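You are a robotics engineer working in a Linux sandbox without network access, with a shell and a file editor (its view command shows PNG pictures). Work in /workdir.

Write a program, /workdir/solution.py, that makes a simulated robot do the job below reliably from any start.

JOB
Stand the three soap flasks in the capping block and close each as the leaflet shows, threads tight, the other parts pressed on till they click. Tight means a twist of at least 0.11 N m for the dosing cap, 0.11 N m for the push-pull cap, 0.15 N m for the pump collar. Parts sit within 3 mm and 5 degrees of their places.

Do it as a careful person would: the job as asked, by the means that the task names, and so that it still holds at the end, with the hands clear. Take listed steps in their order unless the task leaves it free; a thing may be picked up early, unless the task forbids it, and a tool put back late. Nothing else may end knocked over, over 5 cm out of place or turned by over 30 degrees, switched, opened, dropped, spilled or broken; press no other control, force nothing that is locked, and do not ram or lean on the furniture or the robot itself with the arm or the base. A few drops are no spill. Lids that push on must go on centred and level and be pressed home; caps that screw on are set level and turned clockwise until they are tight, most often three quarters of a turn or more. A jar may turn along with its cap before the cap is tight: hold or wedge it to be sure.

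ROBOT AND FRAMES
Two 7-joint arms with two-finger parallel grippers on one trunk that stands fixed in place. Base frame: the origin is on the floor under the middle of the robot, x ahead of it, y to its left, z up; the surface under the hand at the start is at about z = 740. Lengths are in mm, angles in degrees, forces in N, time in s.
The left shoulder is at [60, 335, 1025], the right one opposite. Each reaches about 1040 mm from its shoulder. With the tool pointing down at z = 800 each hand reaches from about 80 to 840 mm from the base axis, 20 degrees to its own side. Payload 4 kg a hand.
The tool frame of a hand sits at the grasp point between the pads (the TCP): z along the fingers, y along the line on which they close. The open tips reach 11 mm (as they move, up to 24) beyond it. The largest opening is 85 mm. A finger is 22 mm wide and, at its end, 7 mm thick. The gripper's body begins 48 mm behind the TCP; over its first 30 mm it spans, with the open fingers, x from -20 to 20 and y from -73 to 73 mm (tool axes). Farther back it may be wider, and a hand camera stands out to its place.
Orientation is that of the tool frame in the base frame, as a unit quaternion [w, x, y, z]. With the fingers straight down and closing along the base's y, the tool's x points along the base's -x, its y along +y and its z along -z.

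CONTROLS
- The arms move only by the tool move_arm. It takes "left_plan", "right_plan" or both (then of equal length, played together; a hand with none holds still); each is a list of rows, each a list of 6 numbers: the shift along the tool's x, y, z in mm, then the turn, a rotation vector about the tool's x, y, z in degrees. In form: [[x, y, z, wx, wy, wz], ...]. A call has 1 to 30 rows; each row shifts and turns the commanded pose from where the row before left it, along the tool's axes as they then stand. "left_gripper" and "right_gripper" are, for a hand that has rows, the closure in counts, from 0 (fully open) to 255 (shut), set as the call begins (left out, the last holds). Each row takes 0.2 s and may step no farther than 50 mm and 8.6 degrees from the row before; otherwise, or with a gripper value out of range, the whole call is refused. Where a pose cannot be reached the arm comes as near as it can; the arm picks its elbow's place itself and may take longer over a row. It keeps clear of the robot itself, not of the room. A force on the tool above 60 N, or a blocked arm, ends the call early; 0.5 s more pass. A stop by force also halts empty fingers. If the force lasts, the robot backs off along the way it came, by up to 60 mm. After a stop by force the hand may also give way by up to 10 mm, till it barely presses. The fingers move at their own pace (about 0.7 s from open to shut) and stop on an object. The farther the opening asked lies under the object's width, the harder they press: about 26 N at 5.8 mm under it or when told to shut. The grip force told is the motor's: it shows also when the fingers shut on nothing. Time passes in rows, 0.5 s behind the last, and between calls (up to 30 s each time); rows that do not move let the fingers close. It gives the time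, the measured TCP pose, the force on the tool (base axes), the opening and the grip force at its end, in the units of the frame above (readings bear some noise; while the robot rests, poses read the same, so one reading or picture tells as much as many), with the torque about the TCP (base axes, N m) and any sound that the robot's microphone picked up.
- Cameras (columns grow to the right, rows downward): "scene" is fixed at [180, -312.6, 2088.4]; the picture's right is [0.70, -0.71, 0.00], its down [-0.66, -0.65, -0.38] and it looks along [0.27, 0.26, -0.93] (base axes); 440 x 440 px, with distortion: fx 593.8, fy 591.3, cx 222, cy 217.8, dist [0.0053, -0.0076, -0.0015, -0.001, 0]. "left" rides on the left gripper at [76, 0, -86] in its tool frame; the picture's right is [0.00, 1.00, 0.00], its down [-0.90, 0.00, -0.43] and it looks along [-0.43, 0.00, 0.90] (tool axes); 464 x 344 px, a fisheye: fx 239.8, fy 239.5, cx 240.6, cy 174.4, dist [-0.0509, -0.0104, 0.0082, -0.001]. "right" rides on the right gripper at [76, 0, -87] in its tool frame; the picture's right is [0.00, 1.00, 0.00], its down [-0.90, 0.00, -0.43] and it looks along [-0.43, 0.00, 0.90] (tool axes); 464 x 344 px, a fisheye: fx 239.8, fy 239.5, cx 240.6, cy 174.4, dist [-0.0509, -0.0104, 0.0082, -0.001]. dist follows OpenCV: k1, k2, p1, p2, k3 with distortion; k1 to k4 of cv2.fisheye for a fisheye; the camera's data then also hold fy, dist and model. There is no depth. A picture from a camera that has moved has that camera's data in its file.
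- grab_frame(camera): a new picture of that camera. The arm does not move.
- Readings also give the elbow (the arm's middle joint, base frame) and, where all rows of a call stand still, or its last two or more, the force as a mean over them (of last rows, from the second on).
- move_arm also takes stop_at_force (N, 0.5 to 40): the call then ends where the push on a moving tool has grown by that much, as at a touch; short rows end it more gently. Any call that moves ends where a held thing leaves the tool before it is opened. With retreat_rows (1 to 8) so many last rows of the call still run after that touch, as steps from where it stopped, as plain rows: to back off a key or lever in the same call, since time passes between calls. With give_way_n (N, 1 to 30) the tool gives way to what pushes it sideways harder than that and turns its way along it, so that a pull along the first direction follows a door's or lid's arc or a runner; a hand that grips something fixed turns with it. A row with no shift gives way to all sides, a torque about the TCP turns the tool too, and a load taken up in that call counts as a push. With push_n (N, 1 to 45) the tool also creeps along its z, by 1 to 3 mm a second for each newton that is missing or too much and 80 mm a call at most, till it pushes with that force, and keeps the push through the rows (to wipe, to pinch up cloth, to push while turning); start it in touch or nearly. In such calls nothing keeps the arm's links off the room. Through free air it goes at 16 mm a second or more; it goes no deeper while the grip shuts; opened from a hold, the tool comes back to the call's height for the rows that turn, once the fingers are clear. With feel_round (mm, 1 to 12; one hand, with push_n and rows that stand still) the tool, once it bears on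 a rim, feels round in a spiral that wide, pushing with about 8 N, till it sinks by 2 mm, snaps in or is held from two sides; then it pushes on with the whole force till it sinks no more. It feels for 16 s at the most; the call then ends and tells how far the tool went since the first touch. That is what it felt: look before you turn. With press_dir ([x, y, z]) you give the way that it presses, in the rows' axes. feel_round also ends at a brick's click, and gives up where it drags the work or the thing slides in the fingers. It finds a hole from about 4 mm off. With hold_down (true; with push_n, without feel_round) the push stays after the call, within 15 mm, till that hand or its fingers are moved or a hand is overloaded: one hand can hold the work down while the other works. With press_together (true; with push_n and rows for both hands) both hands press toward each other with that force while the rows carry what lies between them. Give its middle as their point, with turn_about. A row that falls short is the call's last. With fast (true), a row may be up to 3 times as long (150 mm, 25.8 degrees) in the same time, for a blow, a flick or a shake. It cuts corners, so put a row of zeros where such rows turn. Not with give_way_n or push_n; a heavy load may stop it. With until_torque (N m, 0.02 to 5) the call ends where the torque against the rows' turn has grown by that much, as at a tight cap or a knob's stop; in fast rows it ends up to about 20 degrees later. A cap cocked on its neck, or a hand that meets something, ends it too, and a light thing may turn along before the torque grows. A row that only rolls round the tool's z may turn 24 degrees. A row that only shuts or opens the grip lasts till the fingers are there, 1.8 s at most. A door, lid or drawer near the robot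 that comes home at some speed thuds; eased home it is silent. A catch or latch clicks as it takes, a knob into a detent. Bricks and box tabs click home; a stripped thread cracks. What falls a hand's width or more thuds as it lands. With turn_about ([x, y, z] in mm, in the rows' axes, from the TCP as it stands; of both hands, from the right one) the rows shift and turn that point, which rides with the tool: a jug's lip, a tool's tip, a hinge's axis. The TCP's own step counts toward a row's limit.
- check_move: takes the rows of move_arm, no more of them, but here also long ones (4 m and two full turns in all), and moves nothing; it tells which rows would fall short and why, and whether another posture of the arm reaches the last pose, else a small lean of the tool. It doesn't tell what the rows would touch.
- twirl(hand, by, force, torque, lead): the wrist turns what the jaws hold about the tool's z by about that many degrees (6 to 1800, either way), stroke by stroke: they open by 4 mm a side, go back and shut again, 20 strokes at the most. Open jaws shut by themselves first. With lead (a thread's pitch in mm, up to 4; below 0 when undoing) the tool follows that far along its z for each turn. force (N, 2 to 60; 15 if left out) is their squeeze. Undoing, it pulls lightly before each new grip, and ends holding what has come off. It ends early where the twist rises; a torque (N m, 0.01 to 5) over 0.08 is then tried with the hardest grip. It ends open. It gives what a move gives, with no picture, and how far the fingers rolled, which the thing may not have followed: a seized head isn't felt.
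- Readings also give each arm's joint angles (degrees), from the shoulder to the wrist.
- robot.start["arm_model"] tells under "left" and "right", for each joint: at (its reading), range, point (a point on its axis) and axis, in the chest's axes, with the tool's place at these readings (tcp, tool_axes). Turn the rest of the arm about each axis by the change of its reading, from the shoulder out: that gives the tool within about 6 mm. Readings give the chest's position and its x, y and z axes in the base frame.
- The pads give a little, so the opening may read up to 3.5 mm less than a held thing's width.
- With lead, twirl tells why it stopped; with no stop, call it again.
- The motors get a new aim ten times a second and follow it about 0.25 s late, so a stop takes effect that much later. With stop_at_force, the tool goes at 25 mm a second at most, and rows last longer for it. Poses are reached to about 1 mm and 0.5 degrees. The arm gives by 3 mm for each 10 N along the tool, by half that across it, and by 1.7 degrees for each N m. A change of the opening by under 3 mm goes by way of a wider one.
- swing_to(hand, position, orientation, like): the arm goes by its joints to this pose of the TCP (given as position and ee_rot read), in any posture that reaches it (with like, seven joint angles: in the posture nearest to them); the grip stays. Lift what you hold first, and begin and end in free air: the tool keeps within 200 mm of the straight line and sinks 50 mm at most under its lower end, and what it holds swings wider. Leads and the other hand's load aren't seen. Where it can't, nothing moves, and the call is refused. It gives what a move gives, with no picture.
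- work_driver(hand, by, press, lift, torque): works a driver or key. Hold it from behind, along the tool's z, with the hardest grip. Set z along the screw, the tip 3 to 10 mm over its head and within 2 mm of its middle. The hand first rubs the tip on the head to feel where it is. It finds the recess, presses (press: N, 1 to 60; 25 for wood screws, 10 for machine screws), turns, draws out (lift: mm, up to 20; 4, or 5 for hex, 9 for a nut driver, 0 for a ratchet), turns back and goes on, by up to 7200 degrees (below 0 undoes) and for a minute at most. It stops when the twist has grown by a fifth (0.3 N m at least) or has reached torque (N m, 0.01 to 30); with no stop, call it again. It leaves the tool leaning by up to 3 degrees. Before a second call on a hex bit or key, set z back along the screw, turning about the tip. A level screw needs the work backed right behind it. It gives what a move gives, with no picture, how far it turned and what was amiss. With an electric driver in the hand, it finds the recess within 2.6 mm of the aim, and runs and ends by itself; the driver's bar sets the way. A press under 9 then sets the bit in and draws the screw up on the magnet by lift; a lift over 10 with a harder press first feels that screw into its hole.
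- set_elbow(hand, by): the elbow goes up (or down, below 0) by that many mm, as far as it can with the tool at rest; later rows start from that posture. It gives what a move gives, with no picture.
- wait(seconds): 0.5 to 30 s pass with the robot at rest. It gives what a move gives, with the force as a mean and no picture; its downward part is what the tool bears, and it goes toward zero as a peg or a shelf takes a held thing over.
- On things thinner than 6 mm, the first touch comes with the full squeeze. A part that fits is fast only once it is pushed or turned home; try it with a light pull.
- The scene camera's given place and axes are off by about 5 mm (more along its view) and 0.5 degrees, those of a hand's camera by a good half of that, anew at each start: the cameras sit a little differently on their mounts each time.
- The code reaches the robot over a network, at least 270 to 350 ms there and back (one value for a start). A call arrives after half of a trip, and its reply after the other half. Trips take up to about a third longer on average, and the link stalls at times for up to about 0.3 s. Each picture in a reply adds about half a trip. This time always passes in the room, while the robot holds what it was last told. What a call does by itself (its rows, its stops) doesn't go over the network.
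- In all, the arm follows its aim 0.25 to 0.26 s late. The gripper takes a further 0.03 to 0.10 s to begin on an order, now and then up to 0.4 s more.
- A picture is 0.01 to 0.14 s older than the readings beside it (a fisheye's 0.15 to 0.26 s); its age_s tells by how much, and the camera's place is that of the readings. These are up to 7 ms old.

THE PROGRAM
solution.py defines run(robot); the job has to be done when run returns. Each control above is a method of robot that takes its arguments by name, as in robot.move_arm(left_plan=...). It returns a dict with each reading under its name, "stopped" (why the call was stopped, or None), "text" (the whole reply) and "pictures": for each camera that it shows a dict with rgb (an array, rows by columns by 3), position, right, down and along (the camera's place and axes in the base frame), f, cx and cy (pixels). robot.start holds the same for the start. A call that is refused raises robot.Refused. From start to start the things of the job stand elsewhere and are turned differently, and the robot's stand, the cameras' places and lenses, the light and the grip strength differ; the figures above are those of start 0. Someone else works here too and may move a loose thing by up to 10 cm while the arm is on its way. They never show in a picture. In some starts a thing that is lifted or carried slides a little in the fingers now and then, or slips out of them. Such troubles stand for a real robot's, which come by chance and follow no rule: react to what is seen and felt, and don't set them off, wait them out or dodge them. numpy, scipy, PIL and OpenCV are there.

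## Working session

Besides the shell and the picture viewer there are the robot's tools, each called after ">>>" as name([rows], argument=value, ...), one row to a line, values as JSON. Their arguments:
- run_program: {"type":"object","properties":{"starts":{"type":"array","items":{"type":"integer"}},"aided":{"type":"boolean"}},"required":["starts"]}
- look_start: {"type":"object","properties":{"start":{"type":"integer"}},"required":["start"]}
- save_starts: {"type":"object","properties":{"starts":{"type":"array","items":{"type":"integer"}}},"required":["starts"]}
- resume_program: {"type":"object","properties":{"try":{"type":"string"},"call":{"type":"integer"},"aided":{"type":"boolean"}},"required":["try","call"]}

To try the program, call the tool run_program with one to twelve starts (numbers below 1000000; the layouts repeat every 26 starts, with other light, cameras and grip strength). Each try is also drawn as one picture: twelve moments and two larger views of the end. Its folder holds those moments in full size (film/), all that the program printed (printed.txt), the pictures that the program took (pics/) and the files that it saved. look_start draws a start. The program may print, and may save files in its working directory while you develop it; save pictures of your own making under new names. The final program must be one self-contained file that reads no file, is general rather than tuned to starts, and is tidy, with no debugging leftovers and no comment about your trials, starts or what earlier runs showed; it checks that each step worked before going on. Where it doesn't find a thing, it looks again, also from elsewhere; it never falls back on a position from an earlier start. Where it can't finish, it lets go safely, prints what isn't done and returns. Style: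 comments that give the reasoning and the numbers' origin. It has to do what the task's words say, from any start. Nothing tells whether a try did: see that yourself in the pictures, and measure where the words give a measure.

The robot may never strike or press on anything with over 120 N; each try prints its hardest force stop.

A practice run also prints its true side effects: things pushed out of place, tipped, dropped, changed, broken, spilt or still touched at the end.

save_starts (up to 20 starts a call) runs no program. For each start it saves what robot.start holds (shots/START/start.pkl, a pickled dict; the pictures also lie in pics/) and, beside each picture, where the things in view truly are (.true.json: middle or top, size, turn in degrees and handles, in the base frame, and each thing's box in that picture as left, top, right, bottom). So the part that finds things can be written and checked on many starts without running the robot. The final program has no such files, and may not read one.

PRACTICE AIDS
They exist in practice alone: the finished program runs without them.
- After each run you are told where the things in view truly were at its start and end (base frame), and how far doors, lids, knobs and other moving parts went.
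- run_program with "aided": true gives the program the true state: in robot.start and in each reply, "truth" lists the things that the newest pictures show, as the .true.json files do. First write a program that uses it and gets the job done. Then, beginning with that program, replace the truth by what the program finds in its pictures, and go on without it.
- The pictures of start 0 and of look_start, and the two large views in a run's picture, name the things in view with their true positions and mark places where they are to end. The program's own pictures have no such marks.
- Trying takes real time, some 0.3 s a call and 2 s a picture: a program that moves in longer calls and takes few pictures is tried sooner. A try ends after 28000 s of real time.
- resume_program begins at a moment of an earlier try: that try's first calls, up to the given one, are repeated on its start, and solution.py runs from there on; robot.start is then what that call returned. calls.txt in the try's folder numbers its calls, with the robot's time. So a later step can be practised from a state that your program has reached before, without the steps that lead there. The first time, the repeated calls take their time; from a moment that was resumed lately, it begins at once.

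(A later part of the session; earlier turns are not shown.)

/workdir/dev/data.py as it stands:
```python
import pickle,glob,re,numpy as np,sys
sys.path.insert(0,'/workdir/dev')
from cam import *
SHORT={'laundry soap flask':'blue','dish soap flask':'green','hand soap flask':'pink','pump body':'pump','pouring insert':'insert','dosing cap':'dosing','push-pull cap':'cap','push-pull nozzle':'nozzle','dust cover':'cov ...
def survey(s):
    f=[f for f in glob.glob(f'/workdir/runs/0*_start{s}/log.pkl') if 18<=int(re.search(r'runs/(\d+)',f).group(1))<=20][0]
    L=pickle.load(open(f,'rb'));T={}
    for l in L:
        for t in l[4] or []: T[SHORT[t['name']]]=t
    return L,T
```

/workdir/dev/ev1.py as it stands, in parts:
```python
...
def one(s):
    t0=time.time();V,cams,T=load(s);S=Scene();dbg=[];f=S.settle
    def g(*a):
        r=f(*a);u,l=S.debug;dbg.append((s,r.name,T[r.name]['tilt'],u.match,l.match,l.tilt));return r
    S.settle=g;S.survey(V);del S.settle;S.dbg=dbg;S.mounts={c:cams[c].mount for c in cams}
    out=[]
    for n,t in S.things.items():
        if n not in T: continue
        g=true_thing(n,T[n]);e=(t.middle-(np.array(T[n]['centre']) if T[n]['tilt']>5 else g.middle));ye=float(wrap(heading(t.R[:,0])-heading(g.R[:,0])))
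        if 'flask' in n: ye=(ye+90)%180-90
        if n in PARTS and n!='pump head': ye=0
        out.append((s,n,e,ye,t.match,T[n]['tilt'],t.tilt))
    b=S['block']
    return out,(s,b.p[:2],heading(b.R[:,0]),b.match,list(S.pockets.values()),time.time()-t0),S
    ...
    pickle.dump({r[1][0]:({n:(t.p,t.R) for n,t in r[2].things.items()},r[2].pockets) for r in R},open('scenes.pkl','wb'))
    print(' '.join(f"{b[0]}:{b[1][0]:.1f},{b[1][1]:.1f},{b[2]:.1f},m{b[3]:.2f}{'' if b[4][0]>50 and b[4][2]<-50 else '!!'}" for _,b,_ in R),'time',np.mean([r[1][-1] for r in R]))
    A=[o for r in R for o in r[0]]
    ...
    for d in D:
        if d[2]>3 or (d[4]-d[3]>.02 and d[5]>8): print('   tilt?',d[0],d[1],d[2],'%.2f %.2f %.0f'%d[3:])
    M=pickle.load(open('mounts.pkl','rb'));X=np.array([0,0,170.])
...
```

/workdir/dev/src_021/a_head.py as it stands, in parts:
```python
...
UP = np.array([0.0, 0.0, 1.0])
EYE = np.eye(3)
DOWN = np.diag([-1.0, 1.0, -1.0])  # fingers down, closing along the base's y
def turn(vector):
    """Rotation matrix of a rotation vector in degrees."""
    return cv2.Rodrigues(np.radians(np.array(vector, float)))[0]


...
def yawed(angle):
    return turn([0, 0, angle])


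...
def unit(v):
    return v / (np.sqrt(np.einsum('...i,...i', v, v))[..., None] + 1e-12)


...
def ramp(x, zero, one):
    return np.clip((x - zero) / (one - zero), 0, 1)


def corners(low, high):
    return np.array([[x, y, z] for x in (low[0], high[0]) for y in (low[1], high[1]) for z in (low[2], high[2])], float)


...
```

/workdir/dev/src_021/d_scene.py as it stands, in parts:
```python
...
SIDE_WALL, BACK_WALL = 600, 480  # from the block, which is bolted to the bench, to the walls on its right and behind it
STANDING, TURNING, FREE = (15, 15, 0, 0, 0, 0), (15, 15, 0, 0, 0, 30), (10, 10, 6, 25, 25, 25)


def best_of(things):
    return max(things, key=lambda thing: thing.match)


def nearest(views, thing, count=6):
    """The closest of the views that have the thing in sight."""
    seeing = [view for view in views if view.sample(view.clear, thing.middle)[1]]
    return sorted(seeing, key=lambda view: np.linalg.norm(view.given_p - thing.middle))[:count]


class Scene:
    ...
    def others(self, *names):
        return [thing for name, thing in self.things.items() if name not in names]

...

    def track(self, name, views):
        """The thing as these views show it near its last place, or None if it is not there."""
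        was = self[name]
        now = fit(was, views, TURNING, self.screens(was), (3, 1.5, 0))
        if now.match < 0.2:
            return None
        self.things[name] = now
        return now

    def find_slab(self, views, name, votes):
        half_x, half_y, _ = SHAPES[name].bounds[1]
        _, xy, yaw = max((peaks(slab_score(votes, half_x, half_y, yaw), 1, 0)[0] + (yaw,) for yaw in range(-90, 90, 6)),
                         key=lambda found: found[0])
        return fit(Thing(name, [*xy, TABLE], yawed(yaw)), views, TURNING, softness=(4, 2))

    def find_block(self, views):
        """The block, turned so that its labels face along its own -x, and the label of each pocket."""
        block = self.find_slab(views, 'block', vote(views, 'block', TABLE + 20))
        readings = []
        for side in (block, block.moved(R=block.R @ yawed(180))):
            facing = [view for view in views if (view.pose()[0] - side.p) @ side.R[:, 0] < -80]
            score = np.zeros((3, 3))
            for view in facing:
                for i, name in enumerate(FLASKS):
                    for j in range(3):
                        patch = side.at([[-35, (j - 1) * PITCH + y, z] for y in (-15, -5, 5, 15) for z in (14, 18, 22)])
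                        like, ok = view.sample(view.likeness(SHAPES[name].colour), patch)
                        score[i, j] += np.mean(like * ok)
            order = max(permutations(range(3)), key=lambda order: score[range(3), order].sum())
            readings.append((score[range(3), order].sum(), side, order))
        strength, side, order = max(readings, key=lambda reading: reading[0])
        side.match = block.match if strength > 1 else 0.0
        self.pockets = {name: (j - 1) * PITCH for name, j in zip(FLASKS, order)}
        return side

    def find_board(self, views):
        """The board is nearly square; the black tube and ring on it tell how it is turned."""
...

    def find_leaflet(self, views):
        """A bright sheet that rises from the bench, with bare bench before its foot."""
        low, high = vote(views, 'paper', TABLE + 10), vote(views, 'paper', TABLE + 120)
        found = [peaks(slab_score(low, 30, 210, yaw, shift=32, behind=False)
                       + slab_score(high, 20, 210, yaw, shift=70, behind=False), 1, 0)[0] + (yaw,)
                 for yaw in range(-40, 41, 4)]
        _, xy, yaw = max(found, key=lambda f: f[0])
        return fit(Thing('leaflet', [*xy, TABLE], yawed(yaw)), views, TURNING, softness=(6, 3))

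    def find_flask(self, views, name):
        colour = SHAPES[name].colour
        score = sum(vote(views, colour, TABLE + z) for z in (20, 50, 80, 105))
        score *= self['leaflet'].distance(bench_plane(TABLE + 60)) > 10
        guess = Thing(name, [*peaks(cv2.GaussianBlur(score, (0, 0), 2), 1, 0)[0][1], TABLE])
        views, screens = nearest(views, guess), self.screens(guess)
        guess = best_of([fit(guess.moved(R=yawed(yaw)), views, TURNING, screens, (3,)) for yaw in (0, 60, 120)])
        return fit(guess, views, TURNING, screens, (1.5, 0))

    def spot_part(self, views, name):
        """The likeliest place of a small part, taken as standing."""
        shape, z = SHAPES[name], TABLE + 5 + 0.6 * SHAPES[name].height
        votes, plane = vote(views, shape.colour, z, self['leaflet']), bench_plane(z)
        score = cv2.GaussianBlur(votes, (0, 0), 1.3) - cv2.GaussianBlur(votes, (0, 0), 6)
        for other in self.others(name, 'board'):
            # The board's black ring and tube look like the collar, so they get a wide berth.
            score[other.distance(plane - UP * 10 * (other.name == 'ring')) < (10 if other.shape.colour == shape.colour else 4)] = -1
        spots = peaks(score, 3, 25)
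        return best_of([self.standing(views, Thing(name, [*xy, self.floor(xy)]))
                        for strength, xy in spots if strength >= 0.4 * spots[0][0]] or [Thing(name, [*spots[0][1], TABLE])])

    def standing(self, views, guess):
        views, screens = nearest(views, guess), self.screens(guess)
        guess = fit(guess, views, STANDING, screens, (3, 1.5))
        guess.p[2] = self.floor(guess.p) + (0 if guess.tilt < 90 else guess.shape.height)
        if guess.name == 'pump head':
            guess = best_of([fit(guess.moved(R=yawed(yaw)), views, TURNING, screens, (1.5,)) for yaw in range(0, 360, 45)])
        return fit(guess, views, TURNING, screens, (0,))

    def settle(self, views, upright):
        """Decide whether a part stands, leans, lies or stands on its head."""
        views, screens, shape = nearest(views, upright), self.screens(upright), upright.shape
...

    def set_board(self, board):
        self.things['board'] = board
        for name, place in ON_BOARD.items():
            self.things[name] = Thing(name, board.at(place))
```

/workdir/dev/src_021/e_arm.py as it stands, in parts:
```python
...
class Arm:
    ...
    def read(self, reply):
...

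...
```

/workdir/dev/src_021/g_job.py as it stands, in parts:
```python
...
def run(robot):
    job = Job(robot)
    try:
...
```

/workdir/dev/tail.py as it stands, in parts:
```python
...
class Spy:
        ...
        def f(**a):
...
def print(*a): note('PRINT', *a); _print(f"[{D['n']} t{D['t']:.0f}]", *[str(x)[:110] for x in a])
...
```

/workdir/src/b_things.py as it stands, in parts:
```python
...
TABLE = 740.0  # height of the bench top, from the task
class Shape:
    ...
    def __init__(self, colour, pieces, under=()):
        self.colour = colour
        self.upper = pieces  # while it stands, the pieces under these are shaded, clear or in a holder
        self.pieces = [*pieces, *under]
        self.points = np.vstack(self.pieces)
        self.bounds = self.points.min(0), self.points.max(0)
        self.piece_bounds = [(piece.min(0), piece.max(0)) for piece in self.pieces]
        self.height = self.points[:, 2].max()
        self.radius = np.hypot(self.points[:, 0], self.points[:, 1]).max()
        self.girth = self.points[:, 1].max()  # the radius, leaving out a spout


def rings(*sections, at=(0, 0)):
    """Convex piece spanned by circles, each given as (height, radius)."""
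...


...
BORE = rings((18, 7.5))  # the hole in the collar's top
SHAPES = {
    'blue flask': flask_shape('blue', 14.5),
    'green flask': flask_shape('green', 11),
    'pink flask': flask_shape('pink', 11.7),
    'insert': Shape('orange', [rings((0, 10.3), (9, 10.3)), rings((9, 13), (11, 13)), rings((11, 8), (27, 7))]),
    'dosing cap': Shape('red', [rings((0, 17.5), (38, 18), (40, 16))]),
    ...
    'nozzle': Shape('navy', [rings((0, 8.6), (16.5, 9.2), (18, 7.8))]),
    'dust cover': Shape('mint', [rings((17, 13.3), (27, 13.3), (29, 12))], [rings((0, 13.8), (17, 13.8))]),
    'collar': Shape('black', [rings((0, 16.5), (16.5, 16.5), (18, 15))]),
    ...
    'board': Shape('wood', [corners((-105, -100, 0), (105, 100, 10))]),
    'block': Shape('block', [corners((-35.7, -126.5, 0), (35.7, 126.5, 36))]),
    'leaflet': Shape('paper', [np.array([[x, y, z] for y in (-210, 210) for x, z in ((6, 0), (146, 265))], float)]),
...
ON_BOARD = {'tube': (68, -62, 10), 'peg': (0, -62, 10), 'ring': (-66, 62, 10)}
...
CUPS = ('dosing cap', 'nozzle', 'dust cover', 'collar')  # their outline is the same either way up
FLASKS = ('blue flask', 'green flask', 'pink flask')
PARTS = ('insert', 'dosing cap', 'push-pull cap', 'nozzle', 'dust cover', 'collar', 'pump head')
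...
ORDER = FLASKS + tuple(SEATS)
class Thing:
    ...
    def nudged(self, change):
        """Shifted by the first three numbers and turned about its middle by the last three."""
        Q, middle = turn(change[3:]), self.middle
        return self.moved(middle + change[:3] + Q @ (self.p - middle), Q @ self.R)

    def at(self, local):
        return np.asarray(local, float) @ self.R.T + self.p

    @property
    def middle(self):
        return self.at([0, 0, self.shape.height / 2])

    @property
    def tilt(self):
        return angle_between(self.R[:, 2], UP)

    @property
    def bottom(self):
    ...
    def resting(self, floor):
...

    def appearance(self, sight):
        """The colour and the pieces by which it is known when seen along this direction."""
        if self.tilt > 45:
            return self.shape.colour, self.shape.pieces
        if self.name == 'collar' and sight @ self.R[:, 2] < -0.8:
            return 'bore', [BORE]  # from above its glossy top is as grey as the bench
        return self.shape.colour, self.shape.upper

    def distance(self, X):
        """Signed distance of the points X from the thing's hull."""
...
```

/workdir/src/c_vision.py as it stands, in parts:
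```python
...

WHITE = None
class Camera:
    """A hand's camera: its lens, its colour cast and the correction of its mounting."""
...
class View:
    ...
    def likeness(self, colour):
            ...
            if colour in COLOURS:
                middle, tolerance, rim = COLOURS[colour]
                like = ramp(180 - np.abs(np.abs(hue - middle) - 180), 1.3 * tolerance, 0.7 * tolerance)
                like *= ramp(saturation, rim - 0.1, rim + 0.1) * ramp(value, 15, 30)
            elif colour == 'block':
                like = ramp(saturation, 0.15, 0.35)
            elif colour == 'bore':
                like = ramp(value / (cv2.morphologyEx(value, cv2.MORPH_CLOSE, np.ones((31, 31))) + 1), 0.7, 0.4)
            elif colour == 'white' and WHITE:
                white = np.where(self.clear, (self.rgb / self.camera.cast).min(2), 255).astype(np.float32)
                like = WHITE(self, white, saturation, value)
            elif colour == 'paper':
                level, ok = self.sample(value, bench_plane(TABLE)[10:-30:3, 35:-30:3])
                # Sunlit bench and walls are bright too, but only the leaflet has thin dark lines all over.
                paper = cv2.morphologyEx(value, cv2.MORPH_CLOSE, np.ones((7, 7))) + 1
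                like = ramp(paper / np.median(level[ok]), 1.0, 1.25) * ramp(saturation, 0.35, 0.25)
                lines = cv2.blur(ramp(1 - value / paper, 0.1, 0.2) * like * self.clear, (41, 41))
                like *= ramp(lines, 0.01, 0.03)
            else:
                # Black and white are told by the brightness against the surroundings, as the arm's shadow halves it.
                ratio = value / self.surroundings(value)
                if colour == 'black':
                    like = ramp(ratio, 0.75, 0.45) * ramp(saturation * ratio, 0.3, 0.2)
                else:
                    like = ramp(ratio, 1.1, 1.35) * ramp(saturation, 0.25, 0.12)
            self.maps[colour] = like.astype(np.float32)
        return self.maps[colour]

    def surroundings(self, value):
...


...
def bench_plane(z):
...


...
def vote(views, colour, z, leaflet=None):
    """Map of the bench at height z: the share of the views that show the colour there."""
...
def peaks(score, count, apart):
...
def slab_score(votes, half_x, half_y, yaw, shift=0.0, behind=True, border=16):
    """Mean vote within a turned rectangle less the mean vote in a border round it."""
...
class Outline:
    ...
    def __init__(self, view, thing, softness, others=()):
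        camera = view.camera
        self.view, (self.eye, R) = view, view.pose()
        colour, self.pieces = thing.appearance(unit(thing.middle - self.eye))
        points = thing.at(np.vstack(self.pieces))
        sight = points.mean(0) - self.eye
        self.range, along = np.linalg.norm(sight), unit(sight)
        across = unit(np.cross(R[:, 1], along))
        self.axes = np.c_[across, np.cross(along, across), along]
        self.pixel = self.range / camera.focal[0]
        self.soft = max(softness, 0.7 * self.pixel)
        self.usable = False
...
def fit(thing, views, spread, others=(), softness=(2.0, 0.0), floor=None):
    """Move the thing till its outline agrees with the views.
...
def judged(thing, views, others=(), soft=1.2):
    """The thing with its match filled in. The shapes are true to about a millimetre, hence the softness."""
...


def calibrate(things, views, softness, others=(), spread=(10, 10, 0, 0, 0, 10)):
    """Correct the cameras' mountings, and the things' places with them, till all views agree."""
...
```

```bash
cd /workdir && python - <<'EOF'
p='src/c_vision.py';s=open(p).read()
s=s.replace('''            elif colour == 'white' and WHITE:
                white = np.where(self.clear, (self.rgb / self.camera.cast).min(2), 255).astype(np.float32)
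                like = WHITE(self, white, saturation, value)
''','').replace("WHITE = None\n","")
a=s.index("            else:\n                # Black and white");b=s.index("            self.maps[colour] = like")
s=s[:a]+'''            elif colour == 'black':
                # Black and white are told against their surroundings, as the arm's shadow halves the brightness.
                ratio = value / self.surroundings(value)
                like = ramp(ratio, 0.75, 0.45) * ramp(saturation * ratio, 0.3, 0.2)
            else:
                white = value * (1 - saturation)
                level = np.minimum(self.surroundings(value), 1.2 * self.surroundings(white))
                like = ramp(white / level, 1.1, 1.35) * ramp(saturation, 0.25, 0.12)
'''+s[b:]
open(p,'w').write(s)

p='src/d_scene.py';s=open(p).read()
s=s.replace('''STANDING, TURNING, FREE = (15, 15, 0, 0, 0, 0), (15, 15, 0, 0, 0, 30), (10, 10, 6, 25, 25, 25)
''','''TURNING, LEANING, TUMBLED = (15, 15, 0, 0, 0, 30), (5, 5, 0, 12, 12, 20), (15, 15, 0, 4, 4, 30)  # spreads for fit
# The tilts at which a thing rests on its side; they follow from its profile, and are 90 degrees for the others.
LYING = {'insert': (73, 109), 'push-pull cap': (90, 119), 'pump head': (73,), 'pump': (83, 106)}
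SEEN = 0.35  # a thing matches its outline by 0.5 to 0.9, a place without it by less than 0.3
''')
a=s.index("    def track(");b=s.index("    def find_slab")
s=s[:a]+'''    def track(self, name, views):
        """The thing as these views show it near its last place, or None if it is not there."""
        was = self[name]
        now = fit(was, views, TURNING, self.screens(was), (3, 1.5, 0))
        return now if now.match > SEEN and np.linalg.norm(now.middle - was.middle) < 7 else None

'''+s[b:]
a=s.index("    def find_leaflet");b=s.index("    def set_board")
s=s[:a]+'''    def find_leaflet(self, views):
        """A bright sheet that rises from the bench, with bare bench before its foot."""
        votes = vote(views, 'paper', TABLE + 10)
        _, xy, yaw = max((peaks(slab_score(votes, 30, 210, yaw, shift=40, behind=False), 1, 0)[0] + (yaw,)
                          for yaw in range(-40, 41, 4)), key=lambda found: found[0])
        return fit(Thing('leaflet', [*xy, TABLE], yawed(yaw)), views, TURNING, softness=(6, 3))

    def spots(self, views, name):
        """The places where the views agree best on a patch of the thing's colour and size."""
        shape = SHAPES[name]
        z, size = TABLE + 5 + 0.6 * min(shape.height, 40), 2.5 if name in FLASKS else 1
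        votes, plane = vote(views, shape.colour, z, self['leaflet']), bench_plane(z)
        score = cv2.GaussianBlur(votes, (0, 0), 1.3 * size) - cv2.GaussianBlur(votes, (0, 0), 6 * size)
        for other in self.others(name, 'board'):
            # The black ring and tube look like the collar and the block's labels like the flasks: a wide berth for those.
            alike = other.shape.colour == shape.colour or (other.name == 'block' and name in FLASKS)
            score[other.distance(plane - UP * 10 * (other.name == 'ring')) < (10 if alike else 4)] = -1
        found = peaks(score, 3, 25 * size)
        return [np.r_[xy, z] for strength, xy in found if strength >= 0.4 * found[0][0]] or [np.r_[found[0][1], z]]

    def best_fit(self, views, name, spot, attitudes, spread, tries=3):
        """The best fit that starts from one of the attitudes, resting on anything that lies under the spot."""
        guesses = [Thing(name, spot - R[:, 2] * SHAPES[name].heart, R).resting(floor)
                   for R in attitudes for floor in self.floors(spot, SHAPES[name].girth)]
        views, screens = nearest(views, guesses[0]), self.screens(guesses[0])
        if len(guesses) > tries:
            guesses = sorted((judged(guess, views, screens, 3) for guess in guesses), key=lambda guess: -guess.match)[:tries]
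        rough = best_of([fit(guess, views, spread, screens, (3, 1.5), guess.bottom) for guess in guesses])
        return fit(rough, views, spread, screens, (0,), rough.bottom)

    def standing(self, views, name, spot):
        yaws = range(0, 180, 30) if name in FLASKS else range(0, 360, 30) if name == 'pump head' else [0]
        return self.best_fit(views, name, spot, [yawed(yaw) for yaw in yaws], TURNING)

    def fallen(self, views, name, spot):
        """The best fit on its side or on its head. A cup's outline does not tell its ends apart."""
        rolls = (90, -90) if name == 'pump head' else (90,)
        attitudes = [yawed(yaw) @ turn([0, tilt, 0]) @ yawed(roll) for yaw in range(0, 180 if name in CUPS else 360, 20)
                     for tilt in LYING.get(name, (90,)) for roll in rolls]
        attitudes += [yawed(yaw) @ DOWN for yaw in {'insert': [0], 'pump head': range(0, 360, 30)}.get(name, [])]
        return self.best_fit(views, name, spot, attitudes, TUMBLED, 4)

    def settle(self, views, name, spots):
        """The thing's pose at the best of these spots. Standing is likelier, so lying has to fit clearly better."""
        if name == 'pump':
            return best_of([self.fallen(views, name, spot) for spot in spots])
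        upright, spot = max(((self.standing(views, name, spot), spot) for spot in spots), key=lambda pair: pair[0].match)
        fallen = self.fallen(views, name, upright.at([0, 0, upright.shape.heart]) if name in PARTS else spots[0])
        self.debug = upright, fallen
        return fallen if fallen.match > upright.match + 0.06 else upright

    def find(self, views, name):
        """The thing's likeliest pose anywhere on the bench."""
        if name == 'pump':
            holder = Thing(name, self['tube'].p + 3 * UP)
            if judged(holder, nearest(views, holder), self.screens(holder), 2).match > SEEN:
                return holder
        return self.settle(views, name, self.spots(views, name))

    def survey(self, views):
        self.things['block'] = self.find_block(views)
        self.things['leaflet'] = self.find_leaflet(views)
        self.set_board(self.find_board(views))
        for name in FLASKS + PARTS:
            self.things[name] = best_of([self.standing(views, name, spot) for spot in self.spots(views, name)])
        marks = [thing for thing in self.others('leaflet', *ON_BOARD) if thing.match > 0.2]
        calibrate(marks, views, (2.5, 1.5, 0), self.others())
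        self.set_board(self['board'])
        for name in ORDER:
            self.things[name] = self.find(views, name)
        marks = [thing for thing in self.others('leaflet', 'pump', *ON_BOARD) if thing.tilt < 1]
        calibrate(marks, views, (0, 0), self.others())
        self.set_board(self['board'])

'''+s[b:]
s=s.replace('''    @property
    def wall(self):''','''    def floors(self, spot, radius):
        """The heights of all that lies within the radius round the spot."""
        return sorted({self.floor(spot + yawed(a) @ [r, 0, 0]) for r, a in [(0, 0), *product([radius], range(0, 360, 45))]})

    @property
    def wall(self):''')
open(p,'w').write(s)
p='src/b_things.py';s=open(p).read()
s=s.replace('''        self.radius =''','''        self.heart = (np.vstack(pieces)[:, 2].min() + self.height) / 2  # height of the middle of what shows best
        self.radius =''')
open(p,'w').write(s)
p='dev/ev1.py';s=open(p).read()
s=s.replace("r=f(*a);u,l=S.debug;","r=f(*a)\n        if r.name=='pump': return r\n        u,l=S.debug;")
s=s.replace("if n in PARTS and n!='pump head': ye=0","if n=='pump' or n in PARTS and n!='pump head': ye=0")
s=s.replace("""print(' '.join(f"{b[0]}:{b[1][0]:.1f},{b[1][1]:.1f},{b[2]:.1f},m{b[3]:.2f}{'' if b[4][0]>50 and b[4][2]<-50 else '!!'}" for _,b,_ in R),'time',np.mean([r[1][-1] for r in R]))""",
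"""B=np.array([[(b[1][0]+15)%50-25,(b[1][1]+25)%50-25,b[2],b[3],b[4][0]-b[4][2]] for _,b,_ in R]);print('block',B.mean(0),B.std(0),B.min(0),'time',np.mean([r[1][-1] for r in R]))""")
s=s.replace("(d[4]-d[3]>.02 and d[5]>8)","d[4]-d[3]>-.02")
open(p,'w').write(s)
EOF
cd dev && time python ev1.py 2>&1 | cut -c1-200
```

```text
Still running in the background as job /tmp/bash_jobs.1000/109e9a2a92a6 (pid 4569).
```

```bash
cd /workdir && grep -B3 -A8 REFUSED runs/021_start2/trace.txt | cut -c1-250; grep -h POSTURE runs/021_*/trace.txt | cut -c1-260 | head; cat dev/mock.py
```

```text
91 t250  . mo r set_opening<grip 1 [698.2, -122.5, 770.7] e [ 0.9 -1.  -0.7] F [0.9, 0.6, -0.3] Tz 0.03 w 34.7 23.3   
92 t252  . mo r rise<pick 3 [698.1, -121.2, 828.6] e [ 0.8  0.3 -1.2] F [-0.3, 0.4, -0.3] Tz -0.02 w 34.7 23.7   
93 t255  . sw r travel<set_on 0 [698.0, -121.0, 980.3] e [-0.1  0.2  0.3] F [-0.2, -0.4, 0.0] Tz -0.01 w 34.7 23.3   
94 t255 REFUSED swing_to it found no way there; nothing moved
94 t255 PRINT dosing cap: the robot refused a move (it found no way there; nothing moved); trying again
95 t259  . sw r travel<set_down 0 [478.7, -140.1, 900.5] e [-0.2 -0.1  0.5] F [0.1, 0.0, 0.9] Tz -0.03 w 34.7 23.4   
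96 t261  . sw r travel<set_down 0 [478.1, -140.2, 794.3] e [-0.8 -0.2 -0.8] F [-0.2, -0.7, -0.5] Tz -0.04 w 34.7 23.3   
97 t265  . mo r set_down<put_down 19 [478.9, -140.0, 770.6] e [ 0.   0.  12.5] F [0.3, 0.7, 0.7] Tz -0.03 w 34.7 24.0  stopped in row 15 (right hand): the force on the tool changed by as much as was asked; the commanded pose now  
98 t266  . mo r set_opening<release 1 [478.9, -140.0, 770.6] e [0. 0. 0.] F [-0.8, 0.3, -0.5] Tz 0.01 w 49.1 0.0   
99 t268  . mo r rise<let_go 3 [478.9, -139.4, 830.5] e [0.  0.6 0.2] F [0.2, 0.5, 0.2] Tz 0.02 w 49.1 0.0   
99 t268 == MOUNT dosing cap
99 t268 PICK dosing cap left lean 0/0 cost 3 open 50 from [ 480. -140.  740.] tilt 0 to [610.9  84.9 854. ] held [ 0.   0.  34.9]
287 t659  . sw r travel<set_on 0 [650.2, -66.5, 945.4] e [ -7.6 -81.9 -16.9] F [-1.1, 0.4, 0.9] Tz -0.01 w 0.0 32.1 thud stopped (right hand): the held thing left the tool; the commanded pose is now the measured one ('POSTURE', array([ 37.1,  50. ,  12.2,  45.
"kinematic mock: runs the job on the fitted scenes, no pictures"
import os;os.environ['OMP_NUM_THREADS']=os.environ['OPENBLAS_NUM_THREADS']='1'
import sys,glob,pickle,time
exec(''.join(open(f).read() for f in sorted(glob.glob('/workdir/src/?_*.py'))))
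sys.path.insert(0,'/workdir/dev')
import data
np.set_printoptions(precision=1,suppress=True,linewidth=170)
NAME={'blue':'blue flask','green':'green flask','pink':'pink flask','pump':'pump','insert':'insert','dosing':'dosing cap','cap':'push-pull cap','nozzle':'nozzle','cover':'dust cover','collar':'collar','head':'pump head','board':'board','leaflet':'leaflet'}
SC=pickle.load(open('/workdir/dev/scenes.pkl','rb'))
if not os.path.exists('/workdir/dev/truth.pkl'): pickle.dump({s:{NAME[k]:t for k,t in data.survey(s)[1].items()} for s in range(26)},open('/workdir/dev/truth.pkl','wb'))
TR=pickle.load(open('/workdir/dev/truth.pkl','rb'))
def true_thing(n,t):
    c=np.array(t['centre'],float);R=yawed(t['yaw'])
    if n=='pump head': R=yawed(t['yaw']-90); c=c-R@[9.5,0,0]
    if n=='board': return Thing(n,[c[0],c[1],740],yawed(t['yaw']+90))
    if n=='leaflet': R=yawed(t['yaw']+90); return Thing(n,np.r_[c[:2],740]-R@[96,0,0],R)
    return Thing(n,np.r_[c[:2],t['foot_top_z'][0]],R)
class Robot:
    class Refused(Exception): pass
    def __init__(s,n): s.start=pickle.load(open(f'/workdir/shots/{n}/start.pkl','rb'))
def mock(n,flip=False):
    job=Job(Robot(n));S=job.scene;out=[];st={'t':0,'min':99}
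    def fill(views):
        for k,(p,R) in SC[n][0].items(): S.things[k]=Thing(k,p,R)
        S.pockets=SC[n][1]
        for k,t in TR[n].items():
            if t['tilt']<3: S.things[k]=true_thing(k,t)
            elif t['tilt']<30: S.things[k]=Thing(k,np.array(t['centre'])-UP*SHAPES[k].height/2).nudged(np.r_[0,0,0,t['tilt'],0,0])
            elif flip and k in CUPS and t['tilt']>60: S.things[k]=S[k].nudged(np.r_[0,0,0,0,0,180.])
    fill(0);S.survey=fill;S.track=lambda name,views:S[name]
    for arm in job.arms:
        def swing(po,arm=arm):
            q=arm.exact(po);r=job.planner.swing_room(arm,arm.q,q);st['t']+=1.2+np.abs(q-arm.q).max()/18
            if r<-3: out.append(f'[tight {arm.name[0]} {r:.0f} t{st["t"]:.0f}]')
            arm.q,arm.p,arm.R,arm.aim,arm.parked,arm.stopped=q,po.p,po.R,(po.p,po.R),False,None
        def follow(poses,arm=arm,**o):
            st['t']+=1+.2*len(poses);arm.aim=arm.p,arm.R=poses[-1];arm.parked=False;arm.stopped=None
            if 'stop_at_force' in o and arm.held and arm.held.name in PUSH: arm.aim=arm.p,arm.R=arm.p+UP*16,arm.R
            elif 'stop_at_force' in o and arm.held: arm.aim=arm.p,arm.R=arm.p+UP*8,arm.R
            po=arm.posture_for(arm.p,arm.R,-900)
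            if po is None: out.append(f'[noik {arm.name[0]} {arm.p}]')
            else: arm.q=arm.exact(po)
            arm.heard='snap'
            if 'until_torque' in o:
                st['turn']=st.get('turn',0)+8*len(poses)
                if st['turn']>540: st['turn']=0;arm.stopped='x'
            arm.torque=np.array([0,0,.5])
            return False
        def so(w,arm=arm): st['t']+=1.3;arm.opening=w
        arm.swing,arm.follow,arm.set_opening,arm.look=swing,follow,so,lambda:None
    def grip(arm,held,width): arm.held=held;arm.opening=width
    job.grip=grip;globals()['balance']=lambda *a:0
    pk=job.pick
    def pick(plan):
        l=lambda R:round(angle_between(R[:,2],-UP))
        out.append(f"{plan.held.name.split()[0][:4]}{'-'+plan.held.name[-3:] if plan.held.name=='pump head' else ''}:{plan.arm.name[0].upper()}{l(plan.pick.posture.R)}/{l(plan.place.posture.R)}"+(f'c{plan.cost:.0f}' if plan.cost>22 else '')+('' if plan.place.thing.p[2]>745 and plan.place.thing.tilt<3 else '*'));return pk(plan)
    job.pick=pick;job.recover=lambda n:(_ for _ in ()).throw(Trouble('stop'));globals()['print']=lambda *a:out.append('<'+str(a[0])[:70]+'>')
    t0=time.time()
    try: job.do()
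    except Trouble as e: out.append(f'FAIL {e}')
    return f'{n}: '+' '.join(out)+f' | t{st["t"]:.0f} cpu{time.time()-t0:.0f}'
if __name__=='__main__':
    from multiprocessing import Pool
    ss=[int(a) for a in sys.argv[1:]] or range(26)
    for r in Pool(2).imap(mock,ss): sys.stdout.write(r+'\n')
```

```bash
cat /tmp/bash_jobs.1000/109e9a2a92a6/stdout /tmp/bash_jobs.1000/109e9a2a92a6/stderr; cd /workdir; sed -n '92,96p' runs/021_start2/calls.txt | cut -c1-400; grep -A1 "MOUNT dosing" runs/021_start2/trace.txt | head -2
```

```text
block [  1.05   0.08  -0.19   0.59 168.4 ] [0.41 0.53 0.1  0.08 0.  ] [  0.4   -0.71  -0.43   0.44 168.4 ] time 68.7521259692999
leaflet        mean [ 1.28 -0.25  0.  ] sd [3.5  2.82 0.  ] yaw -0.0 1.3 match 0.11 0.28
    BAD leaflet 24 [100. 360.   0.] -39 m0.08 tilt 0 0
board          mean [ 0.15 -0.14 -0.  ] sd [0.48 0.6  0.  ] yaw -0.1 0.2 match 0.42 0.62
blue flask     mean [-0.65  0.18 -0.  ] sd [0.56 0.54 0.  ] yaw 0.2 1.7 match 0.62 0.70
green flask    mean [-0.79  0.14  0.  ] sd [0.59 0.54 0.  ] yaw -0.2 1.7 match 0.47 0.62
    BAD green flask 17 [ 1.  1. -0.] 7 m0.54 tilt 0 0
pink flask     mean [-0.62  0.21 -0.  ] sd [0.64 0.68 0.  ] yaw -0.2 2.0 match 0.62 0.67
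    BAD pink flask 14 [-1. -1. -0.] 9 m0.64 tilt 0 0
insert         mean [0.07 0.1  0.02] sd [0.72 0.46 0.1 ] yaw 0.0 0.0 match 0.66 0.88
dosing cap     mean [0.01 0.09 0.08] sd [0.62 0.74 0.51] yaw 0.0 0.0 match 0.62 0.88
push-pull cap  mean [-0.06 -0.08 -0.1 ] sd [0.53 0.65 0.2 ] yaw 0.0 0.0 match 0.65 0.85
    BAD push-pull cap 14 [-1.  2.  4.] 0 m0.78 tilt 14 0
nozzle         mean [-0.07 -0.01 -0.06] sd [0.72 0.78 0.16] yaw 0.0 0.0 match 0.76 0.91
    BAD nozzle 17 [-0.  2.  2.] 0 m0.95 tilt 89 81
dust cover     mean [-0.98  1.05 -0.01] sd [0.55 0.57 0.34] yaw 0.0 0.0 match 0.59 0.72
    BAD dust cover 11 [-1.  1.  1.] 0 m0.75 tilt 0 103
    BAD dust cover 16 [-0.  1.  1.] 0 m0.74 tilt 0 99
    BAD dust cover 21 [-2.  3. -0.] 0 m0.51 tilt 0 0
collar         mean [ 0.44  0.1  -0.  ] sd [0.64 0.6  0.  ] yaw 0.0 0.0 match 0.26 0.51
    BAD collar 0 [0. 4. 8.] 0 m0.53 tilt 0 84
    BAD collar 2 [-6. -1.  8.] 0 m0.78 tilt 0 97
    BAD collar 3 [-0.  7.  7.] 0 m0.62 tilt 0 90
    BAD collar 4 [-7.  1.  7.] 0 m0.72 tilt 0 91
pump head      mean [-0.63  0.31 -0.12] sd [0.55 0.62 0.22] yaw -0.2 0.6 match 0.80 0.90
    BAD pump head 3 [-2.  4.  2.] 0 m0.75 tilt 0 30
    BAD pump head 24 [ 5. -2.  1.] -2 m0.90 tilt 0 37
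pump           mean [ 0.09 -0.11 -0.  ] sd [0.48 0.56 0.  ] yaw 0.0 0.0 match 0.49 0.65
    BAD pump 21 [ 63. 263. -58.] 0 m0.33 tilt 0 80
   tilt? 0 collar 0 0.38 0.53 84
   tilt? 1 dust cover 90 0.60 0.87 83
   tilt? 1 collar 0 0.36 0.34 91
   tilt? 1 pump head 0 0.80 0.84 27
   tilt? 2 collar 0 0.49 0.78 97
   tilt? 3 dosing cap 90 0.65 0.93 87
   tilt? 3 collar 0 0.51 0.62 90
   tilt? 3 pump head 0 0.59 0.75 30
   tilt? 4 collar 0 0.60 0.72 91
   tilt? 5 collar 0 0.35 0.53 89
   tilt? 5 pump head 0 0.95 0.95 28
   tilt? 6 push-pull cap 0 0.78 0.84 111
   tilt? 7 dust cover 0 0.59 0.60 102
   tilt? 7 collar 0 0.38 0.52 99
   tilt? 7 pump head 0 0.89 0.88 25
   tilt? 8 collar 0 0.59 0.60 97
   tilt? 10 insert 108 0.68 0.87 112
   tilt? 10 collar 0 0.50 0.57 83
   tilt? 11 dust cover 0 0.62 0.75 103
   tilt? 12 collar 0 0.32 0.46 95
   tilt? 13 collar 0 0.26 0.26 91
   tilt? 14 push-pull cap 14 0.78 0.64 124
   tilt? 14 collar 0 0.38 0.62 106
   tilt? 14 pump head 0 0.92 0.90 39
   tilt? 16 dust cover 0 0.61 0.74 99
   tilt? 16 collar 0 0.46 0.60 111
   tilt? 17 nozzle 89 0.78 0.95 81
   tilt? 17 collar 22 0.35 0.70 96
   tilt? 18 dosing cap 90 0.68 0.91 92
   tilt? 19 dust cover 0 0.66 0.66 102
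   tilt? 19 collar 0 0.29 0.56 89
   tilt? 20 pump head 0 0.90 0.89 30
   tilt? 22 collar 0 0.23 0.23 90
   tilt? 22 pump head 0 0.85 0.85 24
   tilt? 23 dosing cap 90 0.45 0.94 89
   tilt? 24 dust cover 0 0.65 0.67 105
   tilt? 24 pump head 0 0.69 0.90 37
left cal err mean [ 0.07  0.07 -0.21] sd [0.26 0.31 0.49] max [0.51 0.77 1.11]
right cal err mean [-0.11 -0.02 -0.34] sd [0.44 0.47 0.54] max [0.7  0.91 1.5 ]

real	15m28.324s
user	29m22.636s
sys	0m2.437s
92 251.9 s move_arm
93 254.9 s swing_to
94 259.2 s swing_to
95 261.2 s swing_to
96 265.1 s move_arm
84 t213 == MOUNT dosing cap
84 t213 PICK dosing cap right lean 12/12 cost 9 open 50 from [ 698.4 -121.3  740. ] tilt 0 to [610.9  84.9 854. ] held [ 4.8  0.  31.1]
```

```bash
cd /workdir && python - <<'EOF'
p='src/b_things.py';s=open(p).read()
s=s.replace('''        """The colour and the pieces by which it is known when seen along this direction."""''','''        """The colour and the pieces by which it is known at the end of this line of sight."""''')
s=s.replace('''        if self.name == 'collar' and sight @ self.R[:, 2] < -0.8:
            return 'bore', [BORE]  # from above its glossy top is as grey as the bench''','''        if self.name == 'collar' and unit(sight) @ self.R[:, 2] < -0.8 and np.linalg.norm(sight) < 220:
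            return 'bore', [BORE]  # from close above, its glossy top is as grey as the bench''')
s=s.replace("corners((-35.7, -126.5, 0), (35.7, 126.5, 36))","corners((-34.7, -126.5, 0), (36.7, 126.5, 36))")
s=s.replace("[rings((17, 13.3), (27, 13.3), (29, 12))], [rings((0, 13.8), (17, 13.8))]","[rings((12, 13.4), (27, 13.4), (29, 12))], [rings((0, 13.8), (12, 13.8))]")
open(p,'w').write(s)
p='src/c_vision.py';s=open(p).read()
s=s.replace("thing.appearance(unit(thing.middle - self.eye))","thing.appearance(thing.middle - self.eye)")
open(p,'w').write(s)
p='src/d_scene.py';s=open(p).read()
s=s.replace("TURNING, LEANING, TUMBLED = (15, 15, 0, 0, 0, 30), (5, 5, 0, 12, 12, 20), (15, 15, 0, 4, 4, 30)","TURNING, LEANING = (15, 15, 0, 0, 0, 30), (5, 5, 0, 12, 12, 20)")
s=s.replace("range(-40, 41, 4)","range(-24, 25, 4)").replace("[[-35, (j - 1)","[[-34, (j - 1)")
a=s.index("    def best_fit");b=s.index("    def settle")
s=s[:a]+'''    def best_fit(self, views, name, spot, attitudes):
        """The best fit that starts from one of the attitudes, resting on anything that lies under the spot."""
        guesses = [Thing(name, spot - R[:, 2] * SHAPES[name].heart, R).resting(floor)
                   for floor in self.floors(spot, SHAPES[name].girth) for R in attitudes]
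        views, screens = nearest(views, guesses[0]), self.screens(guesses[0])
        if len(guesses) > 3:
            guesses = sorted((judged(guess, views[:3], screens, 3) for guess in guesses), key=lambda guess: guess.match)[-3:]
        rough = best_of([fit(guess, views, TURNING, screens, (3, 1.5)) for guess in guesses])
        return fit(rough, views, TURNING, screens, (0,))

    def standing(self, views, name, spot):
        thing = self.best_fit(views, name, spot, [EYE])
        if name in FLASKS or name == 'pump head':
            yaws = range(0, 180 if name in FLASKS else 360, 30)
            thing = self.best_fit(views, name, thing.heart, [yawed(yaw) for yaw in yaws])
        return thing

    def fallen(self, views, name, spot):
        """The best fit on its side or on its head. A cup's outline does not tell its ends apart."""
        rolls = (73, -73) if name == 'pump head' else (90,)  # the spout's tip, or a flask's wide face, is on the bench
        attitudes = [yawed(yaw) @ turn([0, tilt, 0]) @ yawed(roll) for yaw in range(0, 180 if name in CUPS else 360, 30)
                     for tilt in LYING.get(name, (90,)) for roll in rolls]
        attitudes += [yawed(yaw) @ DOWN for yaw in {'insert': [0], 'pump head': range(0, 360, 30)}.get(name, [])]
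        return self.best_fit(views, name, spot, attitudes)

'''+s[b:]
s=s.replace("upright.at([0, 0, upright.shape.heart])","upright.heart").replace("self.screens(holder), 2).match > SEEN","self.screens(holder), 2).match > 0.15")
open(p,'w').write(s)
p='src/b_things.py';s=open(p).read()
s=s.replace('''    @property
    def tilt(self):''','''    @property
    def heart(self):
        return self.at([0, 0, self.shape.heart])

    @property
    def tilt(self):''')
open(p,'w').write(s)
EOF
cd dev && cat > o.py <<'EOF'
from ev1 import *
import cProfile,pstats
cProfile.run('one(24)','prof');pstats.Stats('prof').sort_stats('cumtime').print_stats(28)
EOF
python o.py | cut -c1-130 | tail -34
```

```text
   Ordered by: cumulative time
   List reduced from 384 to 28 due to restriction <28>

   ncalls  tottime  percall  cumtime  percall filename:lineno(function)
        1    0.000    0.000   49.537   49.537 {built-in method builtins.exec}
        1    0.004    0.004   49.537   49.537 <string>:1(<module>)
        1    0.001    0.001   49.533   49.533 /workdir/dev/ev1.py:4(one)
        1    0.000    0.000   49.413   49.413 <string>:747(survey)
       64    0.009    0.000   38.226    0.597 <string>:705(best_fit)
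      191    0.328    0.002   33.298    0.174 <string>:465(fit)
       11    0.000    0.000   29.319    2.665 <string>:739(find)
       37    0.001    0.000   27.406    0.741 <string>:715(standing)
       10    0.000    0.000   26.167    2.617 /workdir/dev/ev1.py:6(g)
       10    0.000    0.000   26.166    2.617 <string>:730(settle)
    60672   10.483    0.000   25.671    0.000 <string>:443(distance)
    53500    1.290    0.000   21.442    0.000 <string>:453(residual)
     8695    0.246    0.000   21.174    0.002 <string>:486(residual)
     4648    2.791    0.001   17.011    0.004 <string>:400(__init__)
5184/3697    0.007    0.000   15.770    0.004 {built-in method builtins.max}
       30    0.000    0.000   15.335    0.511 <string>:734(<genexpr>)
       10    0.001    0.000   10.831    1.083 <string>:722(fallen)
      540    0.010    0.000    9.221    0.017 <string>:500(judged)
     2711    0.024    0.000    7.985    0.003 <string>:502(<genexpr>)
     2195    0.027    0.000    7.064    0.003 <string>:482(<genexpr>)
    18868    1.992    0.000    6.791    0.000 <string>:192(distance)
       20    0.241    0.012    5.950    0.298 <string>:692(spots)
30555/24273    0.037    0.000    4.810    0.000 {built-in method builtins.sorted}
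      376    0.004    0.000    4.772    0.013 <string>:711(<genexpr>)
       23    0.090    0.004    4.451    0.194 <string>:365(vote)
    36831    2.373    0.000    4.254    0.000 <string>:61(box_distance)
     1176    0.664    0.001    4.186    0.004 <string>:305(sample)
```

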